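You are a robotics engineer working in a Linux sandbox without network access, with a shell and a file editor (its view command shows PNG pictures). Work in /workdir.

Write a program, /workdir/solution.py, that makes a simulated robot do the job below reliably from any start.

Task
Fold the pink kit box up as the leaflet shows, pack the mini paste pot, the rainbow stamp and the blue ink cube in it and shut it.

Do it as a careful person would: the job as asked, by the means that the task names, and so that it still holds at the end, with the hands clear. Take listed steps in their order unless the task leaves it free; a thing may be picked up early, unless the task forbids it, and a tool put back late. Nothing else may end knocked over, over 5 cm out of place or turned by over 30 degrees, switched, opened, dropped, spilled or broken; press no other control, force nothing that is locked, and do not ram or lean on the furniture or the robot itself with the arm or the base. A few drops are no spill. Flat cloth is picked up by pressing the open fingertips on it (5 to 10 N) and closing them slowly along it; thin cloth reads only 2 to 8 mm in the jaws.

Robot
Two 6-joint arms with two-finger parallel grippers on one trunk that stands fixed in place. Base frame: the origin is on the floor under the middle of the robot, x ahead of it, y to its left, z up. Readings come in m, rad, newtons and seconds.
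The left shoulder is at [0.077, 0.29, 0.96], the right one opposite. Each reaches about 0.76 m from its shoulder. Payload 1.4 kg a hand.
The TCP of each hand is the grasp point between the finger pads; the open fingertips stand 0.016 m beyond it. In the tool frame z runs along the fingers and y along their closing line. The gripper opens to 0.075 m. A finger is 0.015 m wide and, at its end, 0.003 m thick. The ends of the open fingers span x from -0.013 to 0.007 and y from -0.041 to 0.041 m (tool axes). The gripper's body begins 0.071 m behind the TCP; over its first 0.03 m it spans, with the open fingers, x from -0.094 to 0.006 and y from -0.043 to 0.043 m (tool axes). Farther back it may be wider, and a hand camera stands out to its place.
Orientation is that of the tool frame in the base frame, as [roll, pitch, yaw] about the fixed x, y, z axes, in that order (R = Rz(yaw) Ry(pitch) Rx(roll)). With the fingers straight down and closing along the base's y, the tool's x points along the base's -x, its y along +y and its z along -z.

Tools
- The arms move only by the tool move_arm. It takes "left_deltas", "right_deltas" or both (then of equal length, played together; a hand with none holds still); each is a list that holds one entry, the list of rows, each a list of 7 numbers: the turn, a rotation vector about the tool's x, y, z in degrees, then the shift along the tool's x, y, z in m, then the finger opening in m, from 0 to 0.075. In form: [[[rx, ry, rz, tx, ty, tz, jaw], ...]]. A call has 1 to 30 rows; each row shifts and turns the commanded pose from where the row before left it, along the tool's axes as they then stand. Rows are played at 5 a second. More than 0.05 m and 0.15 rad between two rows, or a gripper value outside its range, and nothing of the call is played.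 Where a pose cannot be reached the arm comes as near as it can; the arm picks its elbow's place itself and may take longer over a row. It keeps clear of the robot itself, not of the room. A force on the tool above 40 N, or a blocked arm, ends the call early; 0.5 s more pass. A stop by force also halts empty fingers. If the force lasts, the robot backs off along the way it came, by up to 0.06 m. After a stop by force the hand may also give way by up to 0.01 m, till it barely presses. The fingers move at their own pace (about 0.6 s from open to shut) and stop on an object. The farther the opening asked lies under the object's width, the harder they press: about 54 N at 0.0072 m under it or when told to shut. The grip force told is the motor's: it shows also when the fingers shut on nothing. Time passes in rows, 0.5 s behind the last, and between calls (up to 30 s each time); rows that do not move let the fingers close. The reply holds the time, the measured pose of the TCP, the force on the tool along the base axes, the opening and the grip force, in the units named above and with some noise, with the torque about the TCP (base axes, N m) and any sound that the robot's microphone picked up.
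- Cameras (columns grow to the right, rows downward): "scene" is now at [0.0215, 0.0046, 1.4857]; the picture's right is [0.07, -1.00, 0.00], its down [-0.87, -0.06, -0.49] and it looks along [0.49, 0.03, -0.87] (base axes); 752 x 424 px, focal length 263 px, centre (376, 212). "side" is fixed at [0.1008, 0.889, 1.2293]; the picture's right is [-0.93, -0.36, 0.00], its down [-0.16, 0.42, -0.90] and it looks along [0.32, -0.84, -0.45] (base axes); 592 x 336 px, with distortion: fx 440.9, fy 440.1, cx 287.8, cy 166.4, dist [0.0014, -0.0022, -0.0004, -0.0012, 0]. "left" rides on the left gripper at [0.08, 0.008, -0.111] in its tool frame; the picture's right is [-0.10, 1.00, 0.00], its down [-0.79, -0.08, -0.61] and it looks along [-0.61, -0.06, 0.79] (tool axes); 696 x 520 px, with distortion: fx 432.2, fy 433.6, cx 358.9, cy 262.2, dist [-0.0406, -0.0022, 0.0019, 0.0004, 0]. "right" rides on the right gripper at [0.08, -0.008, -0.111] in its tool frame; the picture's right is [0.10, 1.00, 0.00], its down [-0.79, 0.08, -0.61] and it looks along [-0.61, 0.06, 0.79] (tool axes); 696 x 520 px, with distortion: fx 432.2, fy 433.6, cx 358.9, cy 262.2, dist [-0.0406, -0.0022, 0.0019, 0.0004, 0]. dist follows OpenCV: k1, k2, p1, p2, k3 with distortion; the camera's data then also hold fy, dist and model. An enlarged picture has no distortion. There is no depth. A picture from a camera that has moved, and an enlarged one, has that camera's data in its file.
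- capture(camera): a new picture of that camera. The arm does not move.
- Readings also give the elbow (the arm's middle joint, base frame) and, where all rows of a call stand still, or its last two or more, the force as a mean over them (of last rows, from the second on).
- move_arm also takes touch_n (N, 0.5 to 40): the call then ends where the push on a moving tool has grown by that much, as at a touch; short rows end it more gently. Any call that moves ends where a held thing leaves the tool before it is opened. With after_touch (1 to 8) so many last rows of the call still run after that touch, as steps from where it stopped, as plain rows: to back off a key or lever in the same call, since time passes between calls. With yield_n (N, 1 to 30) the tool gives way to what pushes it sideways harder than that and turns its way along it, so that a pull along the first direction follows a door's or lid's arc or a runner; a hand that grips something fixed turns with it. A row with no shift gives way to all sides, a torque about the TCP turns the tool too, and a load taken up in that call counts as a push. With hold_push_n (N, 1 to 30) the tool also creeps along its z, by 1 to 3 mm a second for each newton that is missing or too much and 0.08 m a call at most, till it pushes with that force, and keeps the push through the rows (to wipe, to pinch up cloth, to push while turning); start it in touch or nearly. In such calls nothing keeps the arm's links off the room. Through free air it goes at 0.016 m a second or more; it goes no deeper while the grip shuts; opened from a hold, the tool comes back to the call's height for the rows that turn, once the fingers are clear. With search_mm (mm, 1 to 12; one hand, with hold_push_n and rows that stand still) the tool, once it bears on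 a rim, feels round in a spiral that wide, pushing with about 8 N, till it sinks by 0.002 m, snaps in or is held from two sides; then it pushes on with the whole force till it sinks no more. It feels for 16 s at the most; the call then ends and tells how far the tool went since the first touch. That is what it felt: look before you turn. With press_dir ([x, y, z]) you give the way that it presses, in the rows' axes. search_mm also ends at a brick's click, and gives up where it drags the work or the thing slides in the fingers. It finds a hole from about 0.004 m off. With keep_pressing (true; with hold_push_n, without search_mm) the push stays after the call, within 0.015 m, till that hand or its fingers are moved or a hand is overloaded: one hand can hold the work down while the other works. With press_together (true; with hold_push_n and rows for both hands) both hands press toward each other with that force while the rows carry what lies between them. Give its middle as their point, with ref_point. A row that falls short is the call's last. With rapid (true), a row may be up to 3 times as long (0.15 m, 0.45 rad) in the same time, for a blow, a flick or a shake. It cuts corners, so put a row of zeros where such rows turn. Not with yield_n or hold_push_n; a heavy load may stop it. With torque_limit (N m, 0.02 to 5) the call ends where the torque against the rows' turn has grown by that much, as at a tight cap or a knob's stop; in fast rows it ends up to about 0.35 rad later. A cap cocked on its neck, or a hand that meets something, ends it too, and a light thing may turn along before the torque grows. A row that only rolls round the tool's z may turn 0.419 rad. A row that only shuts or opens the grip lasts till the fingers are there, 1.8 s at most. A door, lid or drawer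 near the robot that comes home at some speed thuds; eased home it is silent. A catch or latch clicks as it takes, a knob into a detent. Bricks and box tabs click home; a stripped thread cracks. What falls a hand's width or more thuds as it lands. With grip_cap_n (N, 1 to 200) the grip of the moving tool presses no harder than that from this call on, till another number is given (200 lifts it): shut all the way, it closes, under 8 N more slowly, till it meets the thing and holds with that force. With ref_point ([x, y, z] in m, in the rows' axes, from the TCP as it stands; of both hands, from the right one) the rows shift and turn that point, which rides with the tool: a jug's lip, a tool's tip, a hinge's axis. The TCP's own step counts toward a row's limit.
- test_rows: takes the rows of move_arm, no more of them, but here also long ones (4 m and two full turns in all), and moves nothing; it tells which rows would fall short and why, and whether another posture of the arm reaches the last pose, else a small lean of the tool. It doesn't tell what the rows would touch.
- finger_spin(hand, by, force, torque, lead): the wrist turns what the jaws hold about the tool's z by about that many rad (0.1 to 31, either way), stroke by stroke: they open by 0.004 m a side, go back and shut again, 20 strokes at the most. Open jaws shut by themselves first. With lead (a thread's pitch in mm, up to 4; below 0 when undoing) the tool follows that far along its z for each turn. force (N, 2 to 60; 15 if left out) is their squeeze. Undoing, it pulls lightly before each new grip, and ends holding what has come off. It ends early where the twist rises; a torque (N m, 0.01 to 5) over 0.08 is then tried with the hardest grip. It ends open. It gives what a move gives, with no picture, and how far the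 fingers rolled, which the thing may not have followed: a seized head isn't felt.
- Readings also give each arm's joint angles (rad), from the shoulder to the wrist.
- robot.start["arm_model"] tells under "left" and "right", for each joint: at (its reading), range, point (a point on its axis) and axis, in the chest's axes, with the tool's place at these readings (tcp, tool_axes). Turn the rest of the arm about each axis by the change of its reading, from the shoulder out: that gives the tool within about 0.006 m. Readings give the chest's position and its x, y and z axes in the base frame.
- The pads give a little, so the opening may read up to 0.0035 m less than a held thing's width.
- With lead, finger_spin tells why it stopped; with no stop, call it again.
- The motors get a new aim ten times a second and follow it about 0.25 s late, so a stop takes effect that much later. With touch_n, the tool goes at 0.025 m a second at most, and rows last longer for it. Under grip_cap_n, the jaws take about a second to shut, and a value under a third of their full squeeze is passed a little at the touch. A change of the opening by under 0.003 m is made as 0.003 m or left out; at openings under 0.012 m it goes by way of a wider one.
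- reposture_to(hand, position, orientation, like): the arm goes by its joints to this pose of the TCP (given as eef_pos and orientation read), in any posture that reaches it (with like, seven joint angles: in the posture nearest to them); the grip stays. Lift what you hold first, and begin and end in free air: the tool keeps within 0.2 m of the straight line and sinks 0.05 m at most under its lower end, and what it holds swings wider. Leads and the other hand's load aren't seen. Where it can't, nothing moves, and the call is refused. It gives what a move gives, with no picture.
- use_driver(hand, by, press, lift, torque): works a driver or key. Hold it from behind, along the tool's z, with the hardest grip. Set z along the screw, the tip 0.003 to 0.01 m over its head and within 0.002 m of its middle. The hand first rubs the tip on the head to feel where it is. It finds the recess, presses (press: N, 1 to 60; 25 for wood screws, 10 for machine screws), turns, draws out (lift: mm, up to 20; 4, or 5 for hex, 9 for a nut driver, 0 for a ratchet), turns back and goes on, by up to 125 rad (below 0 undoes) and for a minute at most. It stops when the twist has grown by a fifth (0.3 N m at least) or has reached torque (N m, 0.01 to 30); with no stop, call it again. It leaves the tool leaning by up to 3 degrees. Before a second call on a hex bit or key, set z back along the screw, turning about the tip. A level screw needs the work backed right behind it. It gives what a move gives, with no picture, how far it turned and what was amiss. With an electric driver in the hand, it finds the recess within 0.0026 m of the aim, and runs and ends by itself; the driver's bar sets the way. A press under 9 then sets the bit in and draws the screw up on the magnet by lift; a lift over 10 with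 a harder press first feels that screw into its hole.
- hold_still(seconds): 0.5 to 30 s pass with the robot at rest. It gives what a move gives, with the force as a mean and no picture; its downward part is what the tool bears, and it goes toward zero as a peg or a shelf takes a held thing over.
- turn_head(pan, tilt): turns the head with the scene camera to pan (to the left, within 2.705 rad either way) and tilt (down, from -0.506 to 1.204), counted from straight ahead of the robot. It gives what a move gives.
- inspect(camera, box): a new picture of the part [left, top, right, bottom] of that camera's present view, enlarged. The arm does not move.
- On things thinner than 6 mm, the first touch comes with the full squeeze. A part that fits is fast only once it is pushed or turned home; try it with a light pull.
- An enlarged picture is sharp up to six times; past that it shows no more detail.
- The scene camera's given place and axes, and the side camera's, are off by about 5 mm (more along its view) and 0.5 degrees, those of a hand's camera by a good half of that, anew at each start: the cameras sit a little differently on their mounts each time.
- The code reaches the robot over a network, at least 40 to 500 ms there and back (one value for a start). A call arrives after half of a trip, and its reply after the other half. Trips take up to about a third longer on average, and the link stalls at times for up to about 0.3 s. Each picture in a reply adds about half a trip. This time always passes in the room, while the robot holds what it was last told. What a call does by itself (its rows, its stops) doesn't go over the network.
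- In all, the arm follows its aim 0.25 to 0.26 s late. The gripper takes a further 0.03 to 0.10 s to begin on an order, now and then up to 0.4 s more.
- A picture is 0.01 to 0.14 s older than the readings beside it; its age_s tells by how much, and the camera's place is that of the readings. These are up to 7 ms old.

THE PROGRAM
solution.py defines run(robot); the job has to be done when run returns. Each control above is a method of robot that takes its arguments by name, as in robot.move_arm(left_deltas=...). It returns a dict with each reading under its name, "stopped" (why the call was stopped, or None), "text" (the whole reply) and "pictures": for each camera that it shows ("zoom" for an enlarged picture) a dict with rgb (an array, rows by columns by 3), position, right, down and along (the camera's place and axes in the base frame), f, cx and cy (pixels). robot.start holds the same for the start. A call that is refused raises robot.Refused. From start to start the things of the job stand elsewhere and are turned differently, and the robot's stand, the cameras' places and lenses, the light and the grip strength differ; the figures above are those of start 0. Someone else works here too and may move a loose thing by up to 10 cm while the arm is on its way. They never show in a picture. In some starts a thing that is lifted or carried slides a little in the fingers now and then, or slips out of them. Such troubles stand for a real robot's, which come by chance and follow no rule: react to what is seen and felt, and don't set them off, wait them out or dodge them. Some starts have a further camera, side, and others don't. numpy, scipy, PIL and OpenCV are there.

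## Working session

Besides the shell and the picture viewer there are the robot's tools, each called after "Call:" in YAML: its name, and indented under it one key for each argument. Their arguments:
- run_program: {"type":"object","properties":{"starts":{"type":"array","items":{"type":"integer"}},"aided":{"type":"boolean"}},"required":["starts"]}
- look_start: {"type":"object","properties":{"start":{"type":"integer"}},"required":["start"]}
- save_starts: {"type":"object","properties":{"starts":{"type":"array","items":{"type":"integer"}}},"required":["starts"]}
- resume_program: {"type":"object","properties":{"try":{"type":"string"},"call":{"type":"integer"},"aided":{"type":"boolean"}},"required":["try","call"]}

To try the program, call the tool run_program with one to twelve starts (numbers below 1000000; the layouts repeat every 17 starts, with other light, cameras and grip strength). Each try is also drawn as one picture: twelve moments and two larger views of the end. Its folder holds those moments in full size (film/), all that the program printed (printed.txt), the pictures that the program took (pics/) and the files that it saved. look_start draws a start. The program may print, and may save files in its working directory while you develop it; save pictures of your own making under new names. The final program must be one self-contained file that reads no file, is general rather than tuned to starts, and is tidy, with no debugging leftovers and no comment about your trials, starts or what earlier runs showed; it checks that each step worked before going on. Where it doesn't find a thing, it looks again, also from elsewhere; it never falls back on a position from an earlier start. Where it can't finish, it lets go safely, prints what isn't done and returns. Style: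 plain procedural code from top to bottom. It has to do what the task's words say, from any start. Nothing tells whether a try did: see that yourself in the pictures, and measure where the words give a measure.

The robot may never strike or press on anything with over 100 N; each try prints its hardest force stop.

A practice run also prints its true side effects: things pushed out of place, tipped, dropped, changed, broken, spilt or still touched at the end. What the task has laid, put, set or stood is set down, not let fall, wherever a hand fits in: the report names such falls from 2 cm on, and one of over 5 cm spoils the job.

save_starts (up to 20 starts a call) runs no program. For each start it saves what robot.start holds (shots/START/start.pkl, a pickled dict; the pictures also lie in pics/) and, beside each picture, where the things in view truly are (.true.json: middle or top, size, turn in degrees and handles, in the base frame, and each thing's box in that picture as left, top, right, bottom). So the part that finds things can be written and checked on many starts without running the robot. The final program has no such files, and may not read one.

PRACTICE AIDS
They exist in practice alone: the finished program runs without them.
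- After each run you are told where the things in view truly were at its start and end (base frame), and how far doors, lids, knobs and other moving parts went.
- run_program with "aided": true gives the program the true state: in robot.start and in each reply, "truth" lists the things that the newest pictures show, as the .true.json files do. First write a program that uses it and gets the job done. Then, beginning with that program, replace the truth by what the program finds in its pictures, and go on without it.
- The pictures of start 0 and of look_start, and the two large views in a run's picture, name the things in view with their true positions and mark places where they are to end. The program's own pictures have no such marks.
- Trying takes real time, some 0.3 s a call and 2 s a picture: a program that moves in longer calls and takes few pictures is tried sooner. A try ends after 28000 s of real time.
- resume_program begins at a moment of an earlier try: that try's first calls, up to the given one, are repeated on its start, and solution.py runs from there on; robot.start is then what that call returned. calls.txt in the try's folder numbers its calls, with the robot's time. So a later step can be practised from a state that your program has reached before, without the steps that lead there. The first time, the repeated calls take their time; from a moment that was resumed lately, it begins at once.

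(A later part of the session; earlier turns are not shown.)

Call:
run_program:
  starts: [0,11]
  aided: true

```text
start 0: the program ran to its end; ended at 17 s after 6 calls; force stops 0; side effects: none; picture: runs/065_start0/film.png
truly, at the start (base frame, m): pink kit box middle [0.322, 0.087, 0.739], turned 34.0 degrees; mini paste pot middle [0.407, -0.169, 0.749], turned -32.0 degrees; pink kit box inside top [0.321, 0.088, 0.74], turned 34.0 degrees; rainbow stamp middle [0.496, -0.224, 0.749], turned 139.0 degrees; blue ink cube middle [0.641, 0.037, 0.748], turned -88.0 degrees; pink kit box left front ear middle [0.294, -0.065, 0.739], turned to -0.0 degrees (shut 90.0, open 0.0); pink kit box inner wall middle [0.414, -0.052, 0.739], turned to 0.0 degrees (shut 90.0, open 0.0); pink kit box wall top middle [0.399, -0.029, 0.739], turned to 0.0 degrees (shut 90.0, open 0.0); pink kit box front wall middle [0.383, -0.005, 0.739], turned to -0.0 degrees (shut 90.0, open 0.0); pink kit box back wall middle [0.261, 0.18, 0.739], turned to -0.0 degrees (shut 90.0, open 0.0); black project board middle [0.367, 0.105, 0.734], turned -44.0 degrees; pink kit box right side middle [0.411, 0.146, 0.739], turned to -0.0 degrees (shut 90.0, open 0.0); pink kit box right back ear middle [0.35, 0.238, 0.739], turned to 0.0 degrees (shut 90.0, open 0.0); pink kit box left side middle [0.232, 0.028, 0.739], turned to -0.0 degrees (shut 90.0, open 0.0); pink kit box left back ear middle [0.172, 0.12, 0.739], turned to 0.0 degrees (shut 90.0, open 0.0); pink kit box lid middle [0.201, 0.269, 0.739], turned to 0.0 degrees (shut 90.0, open 0.0)
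truly, at the end (base frame, m): pink kit box middle [0.322, 0.087, 0.739], turned 34.0 degrees; mini paste pot middle [0.407, -0.169, 0.749], turned -32.0 degrees; pink kit box inside top [0.321, 0.088, 0.74], turned 34.0 degrees; rainbow stamp middle [0.496, -0.224, 0.749], turned 139.0 degrees; blue ink cube middle [0.641, 0.037, 0.748], turned -88.0 degrees; pink kit box right lid wing middle [0.281, 0.326, 0.739], turned to 0.0 degrees (shut 90.0, open 0.0); pink kit box lid flap middle [0.145, 0.354, 0.739], turned to 0.0 degrees (shut 90.0, open 0.0); pink kit box lid middle [0.201, 0.269, 0.739], turned to 0.0 degrees (shut 90.0, open 0.0); shut green tin middle [0.164, 0.624, 0.74], turned -40.0 degrees; pink kit box right back ear middle [0.35, 0.238, 0.739], turned to 0.0 degrees (shut 90.0, open 0.0); pink kit box left front ear middle [0.294, -0.065, 0.739], turned to -0.0 degrees (shut 90.0, open 0.0); pink kit box left lid wing middle [0.118, 0.218, 0.739], turned to 0.0 degrees (shut 90.0, open 0.0); pink kit box back wall middle [0.261, 0.18, 0.739], turned to -0.0 degrees (shut 90.0, open 0.0); pink kit box inner wall middle [0.414, -0.052, 0.739], turned to 0.0 degrees (shut 90.0, open 0.0); pink kit box wall top middle [0.399, -0.029, 0.739], turned to 0.0 degrees (shut 90.0, open 0.0); pink kit box front wall middle [0.383, -0.005, 0.739], turned to -0.0 degrees (shut 90.0, open 0.0)
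truly, parts that move: pink kit box left front ear turns from 90 (shut) to 0 (open) degrees: -0 at the start, -0 to -0 on the way, -0 at the end; pink kit box inner wall turns from 90 (shut) to 0 (open) degrees: 0 at the start, 0 to 0 on the way, 0 at the end; pink kit box wall top turns from 90 (shut) to 0 (open) degrees: 0 at the start, 0 to 0 on the way, 0 at the end; pink kit box front wall turns from 90 (shut) to 0 (open) degrees: -0 at the start, -0 to -0 on the way, -0 at the end; pink kit box back wall turns from 90 (shut) to 0 (open) degrees: -0 at the start, -0 to -0 on the way, -0 at the end; pink kit box right side turns from 90 (shut) to 0 (open) degrees: -0 at the start, -0 to -0 on the way, -0 at the end; pink kit box right back ear turns from 90 (shut) to 0 (open) degrees: 0 at the start, 0 to 0 on the way, 0 at the end; pink kit box left side turns from 90 (shut) to 0 (open) degrees: -0 at the start, -0 to -0 on the way, -0 at the end
off (np.float64(0.009985582387139688), np.float64(1.1725272409922889)) 6

start 11: the program ran to its end; ended at 17 s after 7 calls; force stops 0; side effects: none; picture: runs/065_start11/film.png
truly, at the start (base frame, m): pink kit box middle [0.469, 0.011, 0.739], turned 2.0 degrees; mini paste pot middle [0.448, -0.245, 0.752], turned -18.0 degrees; pink kit box inside top [0.469, 0.012, 0.74], turned 2.0 degrees; rainbow stamp middle [0.382, -0.318, 0.749], turned 5.0 degrees; blue ink cube middle [0.657, -0.296, 0.746], turned 145.0 degrees; pink kit box left back ear middle [0.359, 0.117, 0.739], turned to 0.0 degrees (shut 90.0, open 0.0); pink kit box left side middle [0.362, 0.007, 0.739], turned to -0.0 degrees (shut 90.0, open 0.0); pink kit box left lid wing middle [0.363, 0.229, 0.739],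 turned to 0.0 degrees (shut 90.0, open 0.0); pink kit box left front ear middle [0.367, -0.104, 0.739], turned to -0.0 degrees (shut 90.0, open 0.0); pink kit box back wall middle [0.465, 0.122, 0.739], turned to -0.0 degrees (shut 90.0, open 0.0); black project board middle [0.474, 0.023, 0.734], turned -88.0 degrees; pink kit box lid middle [0.461, 0.229, 0.739], turned to 0.0 degrees (shut 90.0, open 0.0); pink kit box front wall middle [0.474, -0.099, 0.739], turned to -0.0 degrees (shut 90.0, open 0.0); pink kit box wall top middle [0.475, -0.128, 0.739], turned to -0.0 degrees (shut 90.0, open 0.0); pink kit box inner wall middle [0.476, -0.156, 0.739], turned to 0.0 degrees (shut 90.0, open 0.0); pink kit box right back ear middle [0.572, 0.125, 0.739], turned to 0.0 degrees (shut 90.0, open 0.0)
truly, at the end (base frame, m): pink kit box middle [0.469, 0.011, 0.739], turned 2.0 degrees; mini paste pot middle [0.448, -0.245, 0.752], turned -18.0 degrees; pink kit box inside top [0.469, 0.012, 0.74], turned 2.0 degrees; rainbow stamp middle [0.382, -0.318, 0.749], turned 5.0 degrees; blue ink cube middle [0.657, -0.296, 0.746], turned 145.0 degrees; pink kit box left front ear middle [0.367, -0.104, 0.739], turned to -0.0 degrees (shut 90.0, open 0.0); pink kit box left lid wing middle [0.363, 0.229, 0.739], turned to 0.0 degrees (shut 90.0, open 0.0); pink kit box lid flap middle [0.457, 0.332, 0.739], turned to 0.0 degrees (shut 90.0, open 0.0); pink kit box inner wall middle [0.476, -0.156, 0.739], turned to 0.0 degrees (shut 90.0, open 0.0); pink kit box wall top middle [0.475, -0.128, 0.739], turned to -0.0 degrees (shut 90.0, open 0.0); pink kit box front wall middle [0.474, -0.099, 0.739], turned to -0.0 degrees (shut 90.0, open 0.0); pink kit box lid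 middle [0.461, 0.229, 0.739], turned to 0.0 degrees (shut 90.0, open 0.0); pink kit box left side middle [0.362, 0.007, 0.739], turned to -0.0 degrees (shut 90.0, open 0.0); pink kit box left back ear middle [0.359, 0.117, 0.739], turned to 0.0 degrees (shut 90.0, open 0.0); pink kit box right front ear middle [0.58, -0.096, 0.739], turned to -0.0 degrees (shut 90.0, open 0.0); pink kit box right lid wing middle [0.559, 0.236, 0.739], turned to 0.0 degrees (shut 90.0, open 0.0)
truly, parts that move: pink kit box left back ear turns from 90 (shut) to 0 (open) degrees: 0 at the start, 0 to 0 on the way, 0 at the end; pink kit box left side turns from 90 (shut) to 0 (open) degrees: -0 at the start, -0 to -0 on the way, -0 at the end; pink kit box left lid wing turns from 90 (shut) to 0 (open) degrees: 0 at the start, 0 to 0 on the way, 0 at the end; pink kit box left front ear turns from 90 (shut) to 0 (open) degrees: -0 at the start, -0 to -0 on the way, -0 at the end; pink kit box back wall turns from 90 (shut) to 0 (open) degrees: -0 at the start, -0 to -0 on the way, -0 at the end; pink kit box lid turns from 90 (shut) to 0 (open) degrees: 0 at the start, 0 to 0 on the way, 0 at the end; pink kit box front wall turns from 90 (shut) to 0 (open) degrees: -0 at the start, -0 to -0 on the way, -0 at the end; pink kit box wall top turns from 90 (shut) to 0 (open) degrees: -0 at the start, -0 to -0 on the way, -0 at the end
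off (np.float64(0.014758016113364254), np.float64(0.14618884866745355)) 7
```

```bash
cd /workdir; python3 dev/tidy.py solution.py; python3 -m py_compile solution.py; mkdir -p keep; cp solution.py keep/final_v1.py; grep -n "open(\|pickle\|import" solution.py
```

```text
2832 lines
28:import numpy as np, cv2
29:from scipy.optimize import least_squares
30:from scipy.spatial import KDTree
31:from scipy.spatial.distance import cdist
32:from scipy.spatial.transform import Rotation
```

Call:
run_program:
  starts: [1021,1022,1023,1024,1026,1029,1031,1033,1035,1036]
  aided: false

```text
start 1021: the program ran to its end; ended at 1371 s after 776 calls; force stops 0; side effects: none; picture: runs/066_start1021/film.png
truly, at the start (base frame, m): pink kit box middle [0.367, 0.16, 0.739], turned -1.0 degrees; mini paste pot middle [0.436, -0.162, 0.752], turned 92.0 degrees; pink kit box inside top [0.367, 0.161, 0.74], turned -1.0 degrees; rainbow stamp middle [0.365, -0.167, 0.749], turned -100.0 degrees; blue ink cube middle [0.226, -0.164, 0.748], turned -133.0 degrees; pink kit box front wall middle [0.366, 0.049, 0.739], turned to -0.0 degrees (shut 90.0, open 0.0); pink kit box left front ear middle [0.259, 0.049, 0.739], turned to -0.0 degrees (shut 90.0, open 0.0); pink kit box wall top middle [0.366, 0.021, 0.739], turned to -0.0 degrees (shut 90.0, open 0.0); pink kit box left side middle [0.26, 0.161, 0.739], turned to -0.0 degrees (shut 90.0, open 0.0); pink kit box inner wall middle [0.366, -0.007, 0.739], turned to -0.0 degrees (shut 90.0, open 0.0); black project board middle [0.373, 0.171, 0.734], turned -91.0 degrees; pink kit box right front ear middle [0.473, 0.047, 0.739], turned to -0.0 degrees (shut 90.0, open 0.0); pink kit box right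 side middle [0.475, 0.158, 0.739], turned to -0.0 degrees (shut 90.0, open 0.0); pink kit box back wall middle [0.369, 0.27, 0.739], turned to -0.0 degrees (shut 90.0, open 0.0); pink kit box left back ear middle [0.262, 0.271, 0.739], turned to 0.0 degrees (shut 90.0, open 0.0); red ribbon reel middle [0.5, -0.37, 0.739], turned -90.0 degrees
truly, at the end (base frame, m): pink kit box middle [0.381, 0.032, 0.739], turned 5.0 degrees; mini paste pot middle [0.35, -0.005, 0.754], turned -171.0 degrees; pink kit box inside top [0.38, 0.033, 0.74], turned 5.0 degrees; rainbow stamp middle [0.417, 0.005, 0.751], turned -175.0 degrees; blue ink cube middle [0.348, 0.061, 0.75], turned 125.0 degrees; pink kit box wall top middle [0.388, -0.05, 0.791], turned to 88.5 degrees (shut 90.0, open 0.0); pink kit box left front ear middle [0.336, -0.055, 0.765], turned to 89.6 degrees (shut 90.0, open 0.0); pink kit box front wall middle [0.388, -0.053, 0.765], turned to 89.5 degrees (shut 90.0, open 0.0); pink kit box inner wall middle [0.388, -0.048, 0.765], turned to 90.7 degrees (shut 90.0, open 0.0); red ribbon reel middle [0.5, -0.37, 0.739], turned -90.0 degrees; pink kit box lid flap middle [0.387, -0.044, 0.763], turned to 86.4 degrees (shut 90.0, open 0.0); pink kit box right front ear middle [0.44, -0.046, 0.765], turned to 89.6 degrees (shut 90.0, open 0.0); pink kit box left side middle [0.3, 0.025, 0.765], turned to 89.5 degrees (shut 90.0, open 0.0); pink kit box left lid wing middle [0.304, 0.027, 0.767], turned to 92.3 degrees (shut 90.0, open 0.0); pink kit box lid middle [0.38, 0.037, 0.788], turned to 93.6 degrees (shut 90.0, open 0.0); black project board middle [0.373, 0.171, 0.734], turned -91.0 degrees
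truly, parts that move: pink kit box front wall turns from 90 (shut) to 0 (open) degrees: -0 at the start, -0 to 90.7 on the way, 89.5 at the end; pink kit box left front ear turns from 90 (shut) to 0 (open) degrees: -0 at the start, -6.4 to 155.9 on the way, 89.6 at the end; pink kit box wall top turns from 90 (shut) to 0 (open) degrees: -0 at the start, -0 to 101.3 on the way, 88.5 at the end; pink kit box left side turns from 90 (shut) to 0 (open) degrees: -0 at the start, -3 to 143.4 on the way, 89.5 at the end; pink kit box inner wall turns from 90 (shut) to 0 (open) degrees: -0 at the start, -1.6 to 105.9 on the way, 90.7 at the end; pink kit box right front ear turns from 90 (shut) to 0 (open) degrees: -0 at the start, -6.4 to 152 on the way, 89.6 at the end; pink kit box right side turns from 90 (shut) to 0 (open) degrees: -0 at the start, -0 to 143.2 on the way, 89.5 at the end; pink kit box back wall turns from 90 (shut) to 0 (open) degrees: -0 at the start, -6.4 to 90.6 on the way, 90.6 at the end
Trouble: right hand out of reach, approached as far as the arm can: row 3 (row 3: the arm would meet the robot's body; short by 0.003 m and 0.017 rad)
Trouble: the hands find no way to fold the left back ear
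Trouble: the inner wall has not rolled over

start 1022: the program ran to its end; ended at 1393 s after 678 calls; force stops 0; side effects: none; picture: runs/066_start1022/film.png
truly, at the start (base frame, m): pink kit box middle [0.35, 0.104, 0.739], turned 47.0 degrees; mini paste pot middle [0.586, 0.061, 0.752], turned -40.0 degrees; pink kit box inside top [0.349, 0.105, 0.74], turned 47.0 degrees; rainbow stamp middle [0.41, -0.118, 0.749], turned 60.0 degrees; blue ink cube middle [0.599, -0.055, 0.748], turned 25.0 degrees; pink kit box left front ear middle [0.359, -0.05, 0.739], turned to -0.0 degrees (shut 90.0, open 0.0); pink kit box left side middle [0.277, 0.025, 0.739], turned to -0.0 degrees (shut 90.0, open 0.0); black project board middle [0.345, 0.115, 0.734], turned -43.0 degrees; pink kit box back wall middle [0.268, 0.179, 0.739], turned to -0.0 degrees (shut 90.0, open 0.0); pink kit box front wall middle [0.431, 0.029, 0.739], turned to -0.0 degrees (shut 90.0, open 0.0); pink kit box wall top middle [0.452, 0.01, 0.739], turned to -0.0 degrees (shut 90.0, open 0.0); pink kit box inner wall middle [0.472, -0.009, 0.739], turned to -0.0 degrees (shut 90.0, open 0.0); pink kit box left back ear middle [0.196, 0.1, 0.739], turned to 0.0 degrees (shut 90.0, open 0.0); pink kit box right side middle [0.422, 0.183, 0.739], turned to -0.0 degrees (shut 90.0, open 0.0); pink kit box right back ear middle [0.341, 0.257, 0.739], turned to 0.0 degrees (shut 90.0, open 0.0); pink kit box lid middle [0.19, 0.251, 0.739], turned to 0.0 degrees (shut 90.0, open 0.0)
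truly, at the end (base frame, m): pink kit box middle [0.383, 0.026, 0.739], turned 5.0 degrees; mini paste pot middle [0.413, 0.001, 0.754], turned 6.0 degrees; pink kit box inside top [0.383, 0.027, 0.74], turned 5.0 degrees; blue ink cube middle [0.414, 0.07, 0.75], turned 93.0 degrees; shut green tin middle [0.164, 0.624, 0.74], turned -40.0 degrees; pink kit box wall top middle [0.39, -0.056, 0.791], turned to 86.1 degrees (shut 90.0, open 0.0); pink kit box left front ear middle [0.338, -0.06, 0.765], turned to 89.6 degrees (shut 90.0, open 0.0); pink kit box front wall middle [0.39, -0.058, 0.765], turned to 89.5 degrees (shut 90.0, open 0.0); pink kit box inner wall middle [0.389, -0.053, 0.766], turned to 93.1 degrees (shut 90.0, open 0.0); pink kit box lid flap middle [0.389, -0.05, 0.763], turned to 85.6 degrees (shut 90.0, open 0.0); pink kit box right front ear middle [0.441, -0.051, 0.765], turned to 89.6 degrees (shut 90.0, open 0.0); pink kit box left side middle [0.302, 0.019, 0.765], turned to 89.8 degrees (shut 90.0, open 0.0); pink kit box left lid wing middle [0.306, 0.022, 0.767], turned to 91.9 degrees (shut 90.0, open 0.0); pink kit box lid middle [0.382, 0.032, 0.788], turned to 94.3 degrees (shut 90.0, open 0.0); box leaflet middle [0.587, 0.327, 0.863], turned -45.0 degrees; pink kit box left back ear middle [0.322, 0.104, 0.765], turned to 89.5 degrees (shut 90.0, open 0.0)
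truly, parts that move: pink kit box left front ear turns from 90 (shut) to 0 (open) degrees: -0 at the start, -7 to 155.5 on the way, 89.6 at the end; pink kit box left side turns from 90 (shut) to 0 (open) degrees: -0 at the start, -0 to 144 on the way, 89.8 at the end; pink kit box back wall turns from 90 (shut) to 0 (open) degrees: -0 at the start, -0.3 to 90.5 on the way, 90.3 at the end; pink kit box front wall turns from 90 (shut) to 0 (open) degrees: -0 at the start, -0 to 90.6 on the way, 89.5 at the end; pink kit box wall top turns from 90 (shut) to 0 (open) degrees: -0 at the start, -0 to 101.5 on the way, 86.1 at the end; pink kit box inner wall turns from 90 (shut) to 0 (open) degrees: -0 at the start, -0 to 109 on the way, 93.1 at the end; pink kit box left back ear turns from 90 (shut) to 0 (open) degrees: 0 at the start, -7.4 to 152.2 on the way, 89.5 at the end; pink kit box right side turns from 90 (shut) to 0 (open) degrees: -0 at the start, -0 to 144.4 on the way, 89.5 at the end

start 1023: the program ran to its end; ended at 1299 s after 640 calls; force stops 0; side effects: none; picture: runs/066_start1023/film.png
truly, at the start (base frame, m): pink kit box middle [0.316, 0.126, 0.739], turned 47.0 degrees; mini paste pot middle [0.592, 0.071, 0.752], turned 122.0 degrees; pink kit box inside top [0.315, 0.126, 0.74], turned 47.0 degrees; rainbow stamp middle [0.503, -0.172, 0.749], turned -53.0 degrees; blue ink cube middle [0.369, -0.13, 0.748], turned -122.0 degrees; pink kit box left front ear middle [0.323, -0.029, 0.739], turned to -0.0 degrees (shut 90.0, open 0.0); black project board middle [0.311, 0.137, 0.734], turned -43.0 degrees; pink kit box back wall middle [0.235, 0.202, 0.739], turned to -0.0 degrees (shut 90.0, open 0.0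); pink kit box right side middle [0.389, 0.203, 0.739], turned to -0.0 degrees (shut 90.0, open 0.0); pink kit box left side middle [0.242, 0.048, 0.739], turned to -0.0 degrees (shut 90.0, open 0.0); pink kit box right back ear middle [0.309, 0.279, 0.739], turned to 0.0 degrees (shut 90.0, open 0.0); pink kit box left back ear middle [0.163, 0.124, 0.739], turned to 0.0 degrees (shut 90.0, open 0.0); pink kit box inner wall middle [0.437, 0.011, 0.739], turned to -0.0 degrees (shut 90.0, open 0.0); pink kit box wall top middle [0.417, 0.03, 0.739], turned to -0.0 degrees (shut 90.0, open 0.0); pink kit box front wall middle [0.396, 0.05, 0.739], turned to -0.0 degrees (shut 90.0, open 0.0); pink kit box right front ear middle [0.47, 0.127, 0.739], turned to -0.0 degrees (shut 90.0, open 0.0)
truly, at the end (base frame, m): pink kit box middle [0.382, 0.032, 0.739], turned 5.0 degrees; mini paste pot middle [0.34, 0.064, 0.754], turned 171.0 degrees; pink kit box inside top [0.382, 0.033, 0.74], turned 5.0 degrees; rainbow stamp middle [0.35, -0.001, 0.751], turned 5.0 degrees; blue ink cube middle [0.416, 0.005, 0.75], turned 5.0 degrees; shut purple tin middle [0.085, 0.552, 0.74], turned -33.0 degrees; shut green tin middle [0.164, 0.624, 0.74], turned -40.0 degrees; pink kit box wall top middle [0.39, -0.051, 0.791], turned to 88.3 degrees (shut 90.0, open 0.0); pink kit box left front ear middle [0.338, -0.055, 0.765], turned to 89.6 degrees (shut 90.0, open 0.0); pink kit box front wall middle [0.39, -0.053, 0.765], turned to 89.5 degrees (shut 90.0, open 0.0); pink kit box inner wall middle [0.39, -0.048, 0.766], turned to 90.9 degrees (shut 90.0, open 0.0); pink kit box lid flap middle [0.389, -0.044, 0.763], turned to 85.7 degrees (shut 90.0, open 0.0); shut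 orange tin middle [0.082, 0.636, 0.74], turned -65.0 degrees; pink kit box right front ear middle [0.441, -0.046, 0.765], turned to 89.6 degrees (shut 90.0, open 0.0); pink kit box left side middle [0.301, 0.024, 0.765], turned to 89.5 degrees (shut 90.0, open 0.0); pink kit box left lid wing middle [0.305, 0.027, 0.767], turned to 91.9 degrees (shut 90.0, open 0.0)
truly, parts that move: pink kit box left front ear turns from 90 (shut) to 0 (open) degrees: -0 at the start, -6.4 to 158.4 on the way, 89.6 at the end; pink kit box back wall turns from 90 (shut) to 0 (open) degrees: -0 at the start, -10.7 to 90.5 on the way, 87.8 at the end; pink kit box right side turns from 90 (shut) to 0 (open) degrees: -0 at the start, -0 to 143.8 on the way, 89.5 at the end; pink kit box left side turns from 90 (shut) to 0 (open) degrees: -0 at the start, -0 to 143.5 on the way, 89.5 at the end; pink kit box right back ear turns from 90 (shut) to 0 (open) degrees: 0 at the start, -7.2 to 172 on the way, 96.1 at the end; pink kit box left back ear turns from 90 (shut) to 0 (open) degrees: 0 at the start, -6.7 to 151.6 on the way, 90 at the end; pink kit box inner wall turns from 90 (shut) to 0 (open) degrees: -0 at the start, -0 to 103.4 on the way, 90.9 at the end; pink kit box wall top turns from 90 (shut) to 0 (open) degrees: -0 at the start, -0 to 99.7 on the way, 88.3 at the end

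start 1024: the program ran to its end; ended at 1552 s after 659 calls; force stops 0; side effects: none; picture: runs/066_start1024/film.png
truly, at the start (base frame, m): pink kit box middle [0.399, 0.065, 0.739], turned 45.0 degrees; mini paste pot middle [0.537, -0.179, 0.752], turned 156.0 degrees; pink kit box inside top [0.398, 0.066, 0.74], turned 45.0 degrees; rainbow stamp middle [0.441, -0.163, 0.749], turned 101.0 degrees; blue ink cube middle [0.679, -0.023, 0.748], turned 138.0 degrees; pink kit box back wall middle [0.321, 0.144, 0.739], turned to -0.0 degrees (shut 90.0, open 0.0); pink kit box left back ear middle [0.246, 0.068, 0.739], turned to 0.0 degrees (shut 90.0, open 0.0); black project board middle [0.395, 0.077, 0.734], turned -45.0 degrees; pink kit box left side middle [0.323, -0.01, 0.739], turned to -0.0 degrees (shut 90.0, open 0.0); pink kit box left front ear middle [0.402, -0.089, 0.739], turned to -0.0 degrees (shut 90.0, open 0.0); pink kit box right back ear middle [0.397, 0.218, 0.739], turned to 0.0 degrees (shut 90.0, open 0.0); pink kit box lid middle [0.246, 0.219, 0.739], turned to 0.0 degrees (shut 90.0, open 0.0); pink kit box right side middle [0.475, 0.141, 0.739], turned to -0.0 degrees (shut 90.0, open 0.0); pink kit box left lid wing middle [0.173, 0.153, 0.739], turned to 0.0 degrees (shut 90.0, open 0.0); pink kit box front wall middle [0.478, -0.013, 0.739], turned to -0.0 degrees (shut 90.0, open 0.0); pink kit box wall top middle [0.498, -0.033, 0.739], turned to -0.0 degrees (shut 90.0, open 0.0)
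truly, at the end (base frame, m): pink kit box middle [0.384, 0.031, 0.739], turned 5.0 degrees; mini paste pot middle [0.344, 0.067, 0.754], turned -156.0 degrees; pink kit box inside top [0.384, 0.032, 0.74], turned 5.0 degrees; rainbow stamp middle [0.354, 0.0, 0.751], turned 5.0 degrees; blue ink cube middle [0.413, 0.069, 0.75], turned 94.0 degrees; shut purple tin middle [0.085, 0.552, 0.74], turned -33.0 degrees; shut green tin middle [0.164, 0.624, 0.74], turned -40.0 degrees; pink kit box wall top middle [0.391, -0.051, 0.791], turned to 88.4 degrees (shut 90.0, open 0.0); pink kit box left front ear middle [0.34, -0.056, 0.765], turned to 89.6 degrees (shut 90.0, open 0.0); pink kit box front wall middle [0.392, -0.053, 0.765], turned to 89.5 degrees (shut 90.0, open 0.0); pink kit box inner wall middle [0.391, -0.048, 0.766], turned to 90.8 degrees (shut 90.0, open 0.0); pink kit box lid flap middle [0.391, -0.045, 0.763], turned to 86.5 degrees (shut 90.0, open 0.0); shut orange tin middle [0.082, 0.636, 0.74], turned -65.0 degrees; pink kit box right front ear middle [0.443, -0.046, 0.765], turned to 89.6 degrees (shut 90.0, open 0.0); pink kit box left side middle [0.303, 0.024, 0.765], turned to 89.5 degrees (shut 90.0, open 0.0); pink kit box left lid wing middle [0.307, 0.026, 0.767], turned to 91.9 degrees (shut 90.0, open 0.0)
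truly, parts that move: pink kit box back wall turns from 90 (shut) to 0 (open) degrees: -0 at the start, -3.7 to 90.5 on the way, 90.5 at the end; pink kit box left back ear turns from 90 (shut) to 0 (open) degrees: 0 at the start, -6.9 to 150.7 on the way, 91.6 at the end; pink kit box left side turns from 90 (shut) to 0 (open) degrees: -0 at the start, -0 to 143.6 on the way, 89.5 at the end; pink kit box left front ear turns from 90 (shut) to 0 (open) degrees: -0 at the start, -6.4 to 160 on the way, 89.6 at the end; pink kit box right back ear turns from 90 (shut) to 0 (open) degrees: 0 at the start, -7.8 to 148.9 on the way, 90 at the end; pink kit box lid turns from 90 (shut) to 0 (open) degrees: 0 at the start, -2.1 to 93.5 on the way, 93.5 at the end; pink kit box right side turns from 90 (shut) to 0 (open) degrees: -0 at the start, -0 to 144.3 on the way, 89.5 at the end; pink kit box left lid wing turns from 90 (shut) to 0 (open) degrees: 0 at the start, -0.7 to 160.7 on the way, 91.9 at the end
Trouble: the inner wall has not rolled over

start 1026: the program ran to its end; ended at 1425 s after 659 calls; force stops 0; side effects: none; picture: runs/066_start1026/film.png
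truly, at the start (base frame, m): pink kit box middle [0.474, 0.143, 0.739], turned 0.0 degrees; mini paste pot middle [0.476, -0.184, 0.752], turned -13.0 degrees; pink kit box inside top [0.474, 0.144, 0.74], turned 0.0 degrees; rainbow stamp middle [0.497, -0.093, 0.749], turned 71.0 degrees; blue ink cube middle [0.606, -0.19, 0.748], turned 113.0 degrees; pink kit box left side middle [0.366, 0.144, 0.739], turned to -0.0 degrees (shut 90.0, open 0.0); pink kit box left front ear middle [0.366, 0.033, 0.739], turned to -0.0 degrees (shut 90.0, open 0.0); pink kit box left back ear middle [0.368, 0.254, 0.739], turned to 0.0 degrees (shut 90.0, open 0.0); black project board middle [0.479, 0.154, 0.734], turned -90.0 degrees; pink kit box front wall middle [0.473, 0.032, 0.739], turned to -0.0 degrees (shut 90.0, open 0.0); pink kit box inner wall middle [0.472, -0.024, 0.739], turned to -0.0 degrees (shut 90.0, open 0.0); pink kit box back wall middle [0.474, 0.254, 0.739], turned to -0.0 degrees (shut 90.0, open 0.0); pink kit box wall top middle [0.472, 0.004, 0.739], turned to -0.0 degrees (shut 90.0, open 0.0); pink kit box left lid wing middle [0.377, 0.365, 0.739], turned to 0.0 degrees (shut 90.0, open 0.0); pink kit box right side middle [0.581, 0.142, 0.739], turned to -0.0 degrees (shut 90.0, open 0.0); pink kit box lid middle [0.475, 0.361, 0.739], turned to 0.0 degrees (shut 90.0, open 0.0)
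truly, at the end (base frame, m): pink kit box middle [0.379, 0.029, 0.739], turned 4.0 degrees; mini paste pot middle [0.347, 0.064, 0.754], turned -99.0 degrees; pink kit box inside top [0.379, 0.03, 0.74], turned 4.0 degrees; rainbow stamp middle [0.35, -0.002, 0.751], turned 4.0 degrees; blue ink cube middle [0.418, 0.004, 0.75], turned 92.0 degrees; pink kit box wall top middle [0.385, -0.054, 0.791], turned to 87.5 degrees (shut 90.0, open 0.0); pink kit box left front ear middle [0.333, -0.057, 0.765], turned to 89.6 degrees (shut 90.0, open 0.0); pink kit box front wall middle [0.385, -0.056, 0.765], turned to 89.5 degrees (shut 90.0, open 0.0); pink kit box inner wall middle [0.385, -0.051, 0.766], turned to 91.7 degrees (shut 90.0, open 0.0); pink kit box lid flap middle [0.385, -0.048, 0.763], turned to 86.2 degrees (shut 90.0, open 0.0); pink kit box right front ear middle [0.437, -0.05, 0.765], turned to 89.6 degrees (shut 90.0, open 0.0); pink kit box left side middle [0.298, 0.023, 0.765], turned to 89.7 degrees (shut 90.0, open 0.0); pink kit box left lid wing middle [0.303, 0.025, 0.767], turned to 93.8 degrees (shut 90.0, open 0.0); pink kit box lid middle [0.379, 0.034, 0.788], turned to 93.7 degrees (shut 90.0, open 0.0); pink kit box left back ear middle [0.32, 0.107, 0.765], turned to 89.5 degrees (shut 90.0, open 0.0); red ribbon reel middle [0.6, -0.37, 0.739], turned -90.0 degrees
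truly, parts that move: pink kit box left side turns from 90 (shut) to 0 (open) degrees: -0 at the start, -0 to 143.7 on the way, 89.7 at the end; pink kit box left front ear turns from 90 (shut) to 0 (open) degrees: -0 at the start, -6.4 to 157 on the way, 89.6 at the end; pink kit box left back ear turns from 90 (shut) to 0 (open) degrees: 0 at the start, -6.7 to 149.6 on the way, 89.5 at the end; pink kit box front wall turns from 90 (shut) to 0 (open) degrees: -0 at the start, -0 to 90.8 on the way, 89.5 at the end; pink kit box inner wall turns from 90 (shut) to 0 (open) degrees: -0 at the start, -0 to 105.9 on the way, 91.7 at the end; pink kit box back wall turns from 90 (shut) to 0 (open) degrees: -0 at the start, -10.9 to 90.5 on the way, 90.5 at the end; pink kit box wall top turns from 90 (shut) to 0 (open) degrees: -0 at the start, -0 to 98 on the way, 87.5 at the end; pink kit box left lid wing turns from 90 (shut) to 0 (open) degrees: 0 at the start, -1.2 to 163.2 on the way, 93.8 at the end

start 1029: the program ran to its end; ended at 1361 s after 630 calls; force stops 0; side effects: none; picture: runs/066_start1029/film.png
truly, at the start (base frame, m): pink kit box middle [0.376, 0.114, 0.739], turned -3.0 degrees; mini paste pot middle [0.548, -0.171, 0.749], turned 123.0 degrees; pink kit box inside top [0.376, 0.115, 0.74], turned -3.0 degrees; rainbow stamp middle [0.556, -0.242, 0.745], turned -72.0 degrees; blue ink cube middle [0.275, -0.291, 0.748], turned 90.0 degrees; pink kit box left side middle [0.269, 0.119, 0.739], turned to -0.0 degrees (shut 90.0, open 0.0); black project board middle [0.37, 0.075, 0.734], turned -88.0 degrees; pink kit box front wall middle [0.37, 0.003, 0.739], turned to -0.0 degrees (shut 90.0, open 0.0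); pink kit box left front ear middle [0.263, 0.008, 0.739], turned to -0.0 degrees (shut 90.0, open 0.0); pink kit box wall top middle [0.369, -0.025, 0.739], turned to 0.0 degrees (shut 90.0, open 0.0); pink kit box inner wall middle [0.367, -0.053, 0.739], turned to 0.0 degrees (shut 90.0, open 0.0); pink kit box back wall middle [0.382, 0.224, 0.739], turned to -0.0 degrees (shut 90.0, open 0.0); pink kit box left back ear middle [0.275, 0.229, 0.739], turned to 0.0 degrees (shut 90.0, open 0.0); pink kit box right side middle [0.483, 0.108, 0.739], turned to -0.0 degrees (shut 90.0, open 0.0); pink kit box right front ear middle [0.477, -0.003, 0.739], turned to -0.0 degrees (shut 90.0, open 0.0); pink kit box right back ear middle [0.488, 0.218, 0.739], turned to 0.0 degrees (shut 90.0, open 0.0)
truly, at the end (base frame, m): pink kit box middle [0.38, 0.028, 0.739], turned 5.0 degrees; mini paste pot middle [0.413, 0.003, 0.754], turned 139.0 degrees; pink kit box inside top [0.38, 0.029, 0.74], turned 5.0 degrees; rainbow stamp middle [0.341, -0.005, 0.751], turned -84.0 degrees; blue ink cube middle [0.343, 0.059, 0.75], turned 5.0 degrees; pink kit box wall top middle [0.388, -0.054, 0.791], turned to 86.8 degrees (shut 90.0, open 0.0); pink kit box left front ear middle [0.337, -0.059, 0.765], turned to 89.6 degrees (shut 90.0, open 0.0); pink kit box front wall middle [0.389, -0.056, 0.765], turned to 89.5 degrees (shut 90.0, open 0.0); pink kit box inner wall middle [0.388, -0.051, 0.766], turned to 92.4 degrees (shut 90.0, open 0.0); pink kit box lid flap middle [0.388, -0.048, 0.763], turned to 86.2 degrees (shut 90.0, open 0.0); pink kit box right front ear middle [0.44, -0.049, 0.765], turned to 89.6 degrees (shut 90.0, open 0.0); red ribbon reel middle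 [0.5, -0.42, 0.739], turned -90.0 degrees; shut purple tin middle [0.5, 0.58, 0.74], turned -78.0 degrees; pink kit box left side middle [0.3, 0.02, 0.765], turned to 89.6 degrees (shut 90.0, open 0.0); pink kit box left lid wing middle [0.304, 0.023, 0.767], turned to 92.6 degrees (shut 90.0, open 0.0); pink kit box lid middle [0.38, 0.033, 0.788], turned to 93.8 degrees (shut 90.0, open 0.0)
truly, parts that move: pink kit box left side turns from 90 (shut) to 0 (open) degrees: -0 at the start, -4.4 to 143.3 on the way, 89.6 at the end; pink kit box front wall turns from 90 (shut) to 0 (open) degrees: -0 at the start, -0 to 90.8 on the way, 89.5 at the end; pink kit box left front ear turns from 90 (shut) to 0 (open) degrees: -0 at the start, -6.4 to 162.5 on the way, 89.6 at the end; pink kit box wall top turns from 90 (shut) to 0 (open) degrees: 0 at the start, 0 to 99 on the way, 86.8 at the end; pink kit box inner wall turns from 90 (shut) to 0 (open) degrees: 0 at the start, 0 to 107.1 on the way, 92.4 at the end; pink kit box back wall turns from 90 (shut) to 0 (open) degrees: -0 at the start, -13.8 to 90.5 on the way, 90.5 at the end; pink kit box left back ear turns from 90 (shut) to 0 (open) degrees: 0 at the start, -6.4 to 151.8 on the way, 90 at the end; pink kit box right side turns from 90 (shut) to 0 (open) degrees: -0 at the start, -0 to 143.9 on the way, 89.5 at the end
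Trouble: right hand out of reach, approached as far as the arm can: row 17 (row 17: the arm would meet the other arm; short by 0.005 m and 0.0 rad)
Trouble: the left hand cannot reach so far

start 1031: the program ran to its end; ended at 1031 s after 552 calls; force stops 0; side effects: none; picture: runs/066_start1031/film.png
truly, at the start (base frame, m): pink kit box middle [0.469, 0.011, 0.739], turned 2.0 degrees; mini paste pot middle [0.448, -0.245, 0.752], turned -18.0 degrees; pink kit box inside top [0.469, 0.012, 0.74], turned 2.0 degrees; rainbow stamp middle [0.382, -0.318, 0.749], turned 5.0 degrees; blue ink cube middle [0.657, -0.296, 0.746], turned 145.0 degrees; pink kit box left side middle [0.362, 0.007, 0.739], turned to -0.0 degrees (shut 90.0, open 0.0); pink kit box left back ear middle [0.359, 0.117, 0.739], turned to 0.0 degrees (shut 90.0, open 0.0); pink kit box left front ear middle [0.367, -0.104, 0.739], turned to -0.0 degrees (shut 90.0, open 0.0); pink kit box inner wall middle [0.476, -0.156, 0.739], turned to 0.0 degrees (shut 90.0, open 0.0); pink kit box wall top middle [0.475, -0.128, 0.739], turned to -0.0 degrees (shut 90.0, open 0.0); black project board middle [0.474, 0.023, 0.734], turned -88.0 degrees; pink kit box front wall middle [0.474, -0.099, 0.739], turned to -0.0 degrees (shut 90.0, open 0.0); pink kit box back wall middle [0.465, 0.122, 0.739], turned to -0.0 degrees (shut 90.0, open 0.0); pink kit box left lid wing middle [0.363, 0.229, 0.739], turned to 0.0 degrees (shut 90.0, open 0.0); pink kit box lid middle [0.461, 0.229, 0.739], turned to 0.0 degrees (shut 90.0, open 0.0); pink kit box right front ear middle [0.58, -0.096, 0.739], turned to -0.0 degrees (shut 90.0, open 0.0)
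truly, at the end (base frame, m): pink kit box middle [0.386, 0.031, 0.74], turned 24.0 degrees; mini paste pot middle [0.448, -0.245, 0.752], turned -18.0 degrees; pink kit box inside top [0.385, 0.032, 0.741], turned 24.0 degrees; rainbow stamp middle [0.382, -0.318, 0.749], turned 5.0 degrees; blue ink cube middle [0.657, -0.296, 0.746], turned 145.0 degrees; pink kit box lid flap middle [0.255, 0.323, 0.744], turned to -7.6 degrees (shut 90.0, open 0.0); pink kit box right lid wing middle [0.366, 0.263, 0.763], turned to 93.4 degrees (shut 90.0, open 0.0); pink kit box lid middle [0.297, 0.23, 0.743], turned to 4.5 degrees (shut 90.0, open 0.0); pink kit box left front ear middle [0.372, -0.066, 0.765], turned to 89.6 degrees (shut 90.0, open 0.0); pink kit box wall top middle [0.419, -0.045, 0.791], turned to 85.6 degrees (shut 90.0, open 0.0); pink kit box left lid wing middle [0.206, 0.193, 0.743], turned to -0.1 degrees (shut 90.0, open 0.0); pink kit box front wall middle [0.42, -0.047, 0.765], turned to 89.5 degrees (shut 90.0, open 0.0); pink kit box inner wall middle [0.418, -0.042, 0.766], turned to 93.5 degrees (shut 90.0, open 0.0); pink kit box left side middle [0.312, -0.002, 0.766], turned to 89.6 degrees (shut 90.0, open 0.0); pink kit box right front ear middle [0.467, -0.023, 0.765], turned to 89.6 degrees (shut 90.0, open 0.0); pink kit box back wall middle [0.341, 0.132, 0.74], turned to -2.6 degrees (shut 90.0, open 0.0)
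truly, parts that move: pink kit box left side turns from 90 (shut) to 0 (open) degrees: -0 at the start, -0 to 144.1 on the way, 89.6 at the end; pink kit box left back ear turns from 90 (shut) to 0 (open) degrees: 0 at the start, -7.4 to 150.6 on the way, 85.9 at the end; pink kit box left front ear turns from 90 (shut) to 0 (open) degrees: -0 at the start, -7 to 158 on the way, 89.6 at the end; pink kit box inner wall turns from 90 (shut) to 0 (open) degrees: 0 at the start, 0 to 105.8 on the way, 93.5 at the end; pink kit box wall top turns from 90 (shut) to 0 (open) degrees: -0 at the start, -0 to 100.1 on the way, 85.6 at the end; pink kit box front wall turns from 90 (shut) to 0 (open) degrees: -0 at the start, -0 to 90.7 on the way, 89.5 at the end; pink kit box back wall turns from 90 (shut) to 0 (open) degrees: -0 at the start, -39.8 to 17.4 on the way, -2.6 at the end; pink kit box left lid wing turns from 90 (shut) to 0 (open) degrees: 0 at the start, -0.9 to 0.9 on the way, -0.1 at the end
Trouble: left hand out of reach, approached as far as the arm can: row 1 (row 1: the arm would meet the robot's body; short by 0.009 m and 0.07 rad)
Trouble: the left hand finds no free way
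Trouble: left hand out of reach, approached as far as the arm can: row 1 (row 1: the arm would meet the robot's body; short by 0.014 m and 0.087 rad)
Trouble: left hand out of reach, approached as far as the arm can: row 1 (row 1: the arm would meet the robot's body; short by 0.008 m and 0.07 rad)
Trouble: could not fold the left lid wing
Not done: fold the left lid wing; fold the flap; pack the pot, the stamp and the cube; shut the lid

start 1033: the program ran to its end; ended at 1234 s after 661 calls; force stops 0; side effects: none; picture: runs/066_start1033/film.png
truly, at the start (base frame, m): pink kit box middle [0.353, 0.19, 0.739], turned 44.0 degrees; mini paste pot middle [0.584, -0.044, 0.752], turned -1.0 degrees; pink kit box inside top [0.352, 0.191, 0.74], turned 44.0 degrees; rainbow stamp middle [0.49, -0.004, 0.749], turned 138.0 degrees; blue ink cube middle [0.39, -0.069, 0.748], turned -17.0 degrees; pink kit box left front ear middle [0.353, 0.036, 0.739], turned to -0.0 degrees (shut 90.0, open 0.0); pink kit box left side middle [0.276, 0.116, 0.739], turned to -0.0 degrees (shut 90.0, open 0.0); black project board middle [0.349, 0.202, 0.734], turned -46.0 degrees; pink kit box left back ear middle [0.2, 0.195, 0.739], turned to 0.0 degrees (shut 90.0, open 0.0); pink kit box back wall middle [0.276, 0.27, 0.739], turned to -0.0 degrees (shut 90.0, open 0.0); pink kit box inner wall middle [0.469, 0.07, 0.739], turned to -0.0 degrees (shut 90.0, open 0.0); pink kit box wall top middle [0.449, 0.09, 0.739], turned to -0.0 degrees (shut 90.0, open 0.0); pink kit box front wall middle [0.43, 0.11, 0.739], turned to -0.0 degrees (shut 90.0, open 0.0); pink kit box right side middle [0.43, 0.264, 0.739], turned to -0.0 degrees (shut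 90.0, open 0.0); pink kit box right back ear middle [0.354, 0.343, 0.739], turned to 0.0 degrees (shut 90.0, open 0.0); pink kit box left lid wing middle [0.129, 0.282, 0.739], turned to 0.0 degrees (shut 90.0, open 0.0)
truly, at the end (base frame, m): pink kit box middle [0.382, 0.03, 0.739], turned 6.0 degrees; mini paste pot middle [0.414, 0.003, 0.754], turned -37.0 degrees; pink kit box inside top [0.382, 0.031, 0.74], turned 6.0 degrees; rainbow stamp middle [0.349, -0.004, 0.751], turned -173.0 degrees; blue ink cube middle [0.351, 0.063, 0.75], turned 97.0 degrees; pink kit box wall top middle [0.39, -0.052, 0.791], turned to 88.2 degrees (shut 90.0, open 0.0); pink kit box left front ear middle [0.339, -0.057, 0.765], turned to 89.6 degrees (shut 90.0, open 0.0); pink kit box front wall middle [0.391, -0.054, 0.765], turned to 89.5 degrees (shut 90.0, open 0.0); pink kit box inner wall middle [0.39, -0.049, 0.766], turned to 91.0 degrees (shut 90.0, open 0.0); pink kit box lid flap middle [0.39, -0.046, 0.763], turned to 85.5 degrees (shut 90.0, open 0.0); shut purple tin middle [0.085, 0.622, 0.74], turned -33.0 degrees; pink kit box right front ear middle [0.442, -0.046, 0.765], turned to 89.6 degrees (shut 90.0, open 0.0); black project board middle [0.349, 0.201, 0.734], turned -46.0 degrees; shut green tin middle [0.164, 0.694, 0.74], turned -40.0 degrees; pink kit box left side middle [0.301, 0.022, 0.765], turned to 89.8 degrees (shut 90.0, open 0.0); pink kit box left lid wing middle [0.305, 0.025, 0.767], turned to 92.4 degrees (shut 90.0, open 0.0)
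truly, parts that move: pink kit box left front ear turns from 90 (shut) to 0 (open) degrees: -0 at the start, -6.4 to 163.9 on the way, 89.6 at the end; pink kit box left side turns from 90 (shut) to 0 (open) degrees: -0 at the start, -0 to 143.7 on the way, 89.8 at the end; pink kit box left back ear turns from 90 (shut) to 0 (open) degrees: 0 at the start, -6.9 to 151.8 on the way, 90 at the end; pink kit box back wall turns from 90 (shut) to 0 (open) degrees: -0 at the start, -8.8 to 90.5 on the way, 90.5 at the end; pink kit box inner wall turns from 90 (shut) to 0 (open) degrees: -0 at the start, -0.1 to 102.2 on the way, 91 at the end; pink kit box wall top turns from 90 (shut) to 0 (open) degrees: -0 at the start, -0.1 to 99.7 on the way, 88.2 at the end; pink kit box front wall turns from 90 (shut) to 0 (open) degrees: -0 at the start, -0 to 90.8 on the way, 89.5 at the end; pink kit box right side turns from 90 (shut) to 0 (open) degrees: -0 at the start, -0 to 144.3 on the way, 89.5 at the end

start 1035: the program ran to its end; ended at 415 s after 161 calls; force stops 0; side effects: none; picture: runs/066_start1035/film.png
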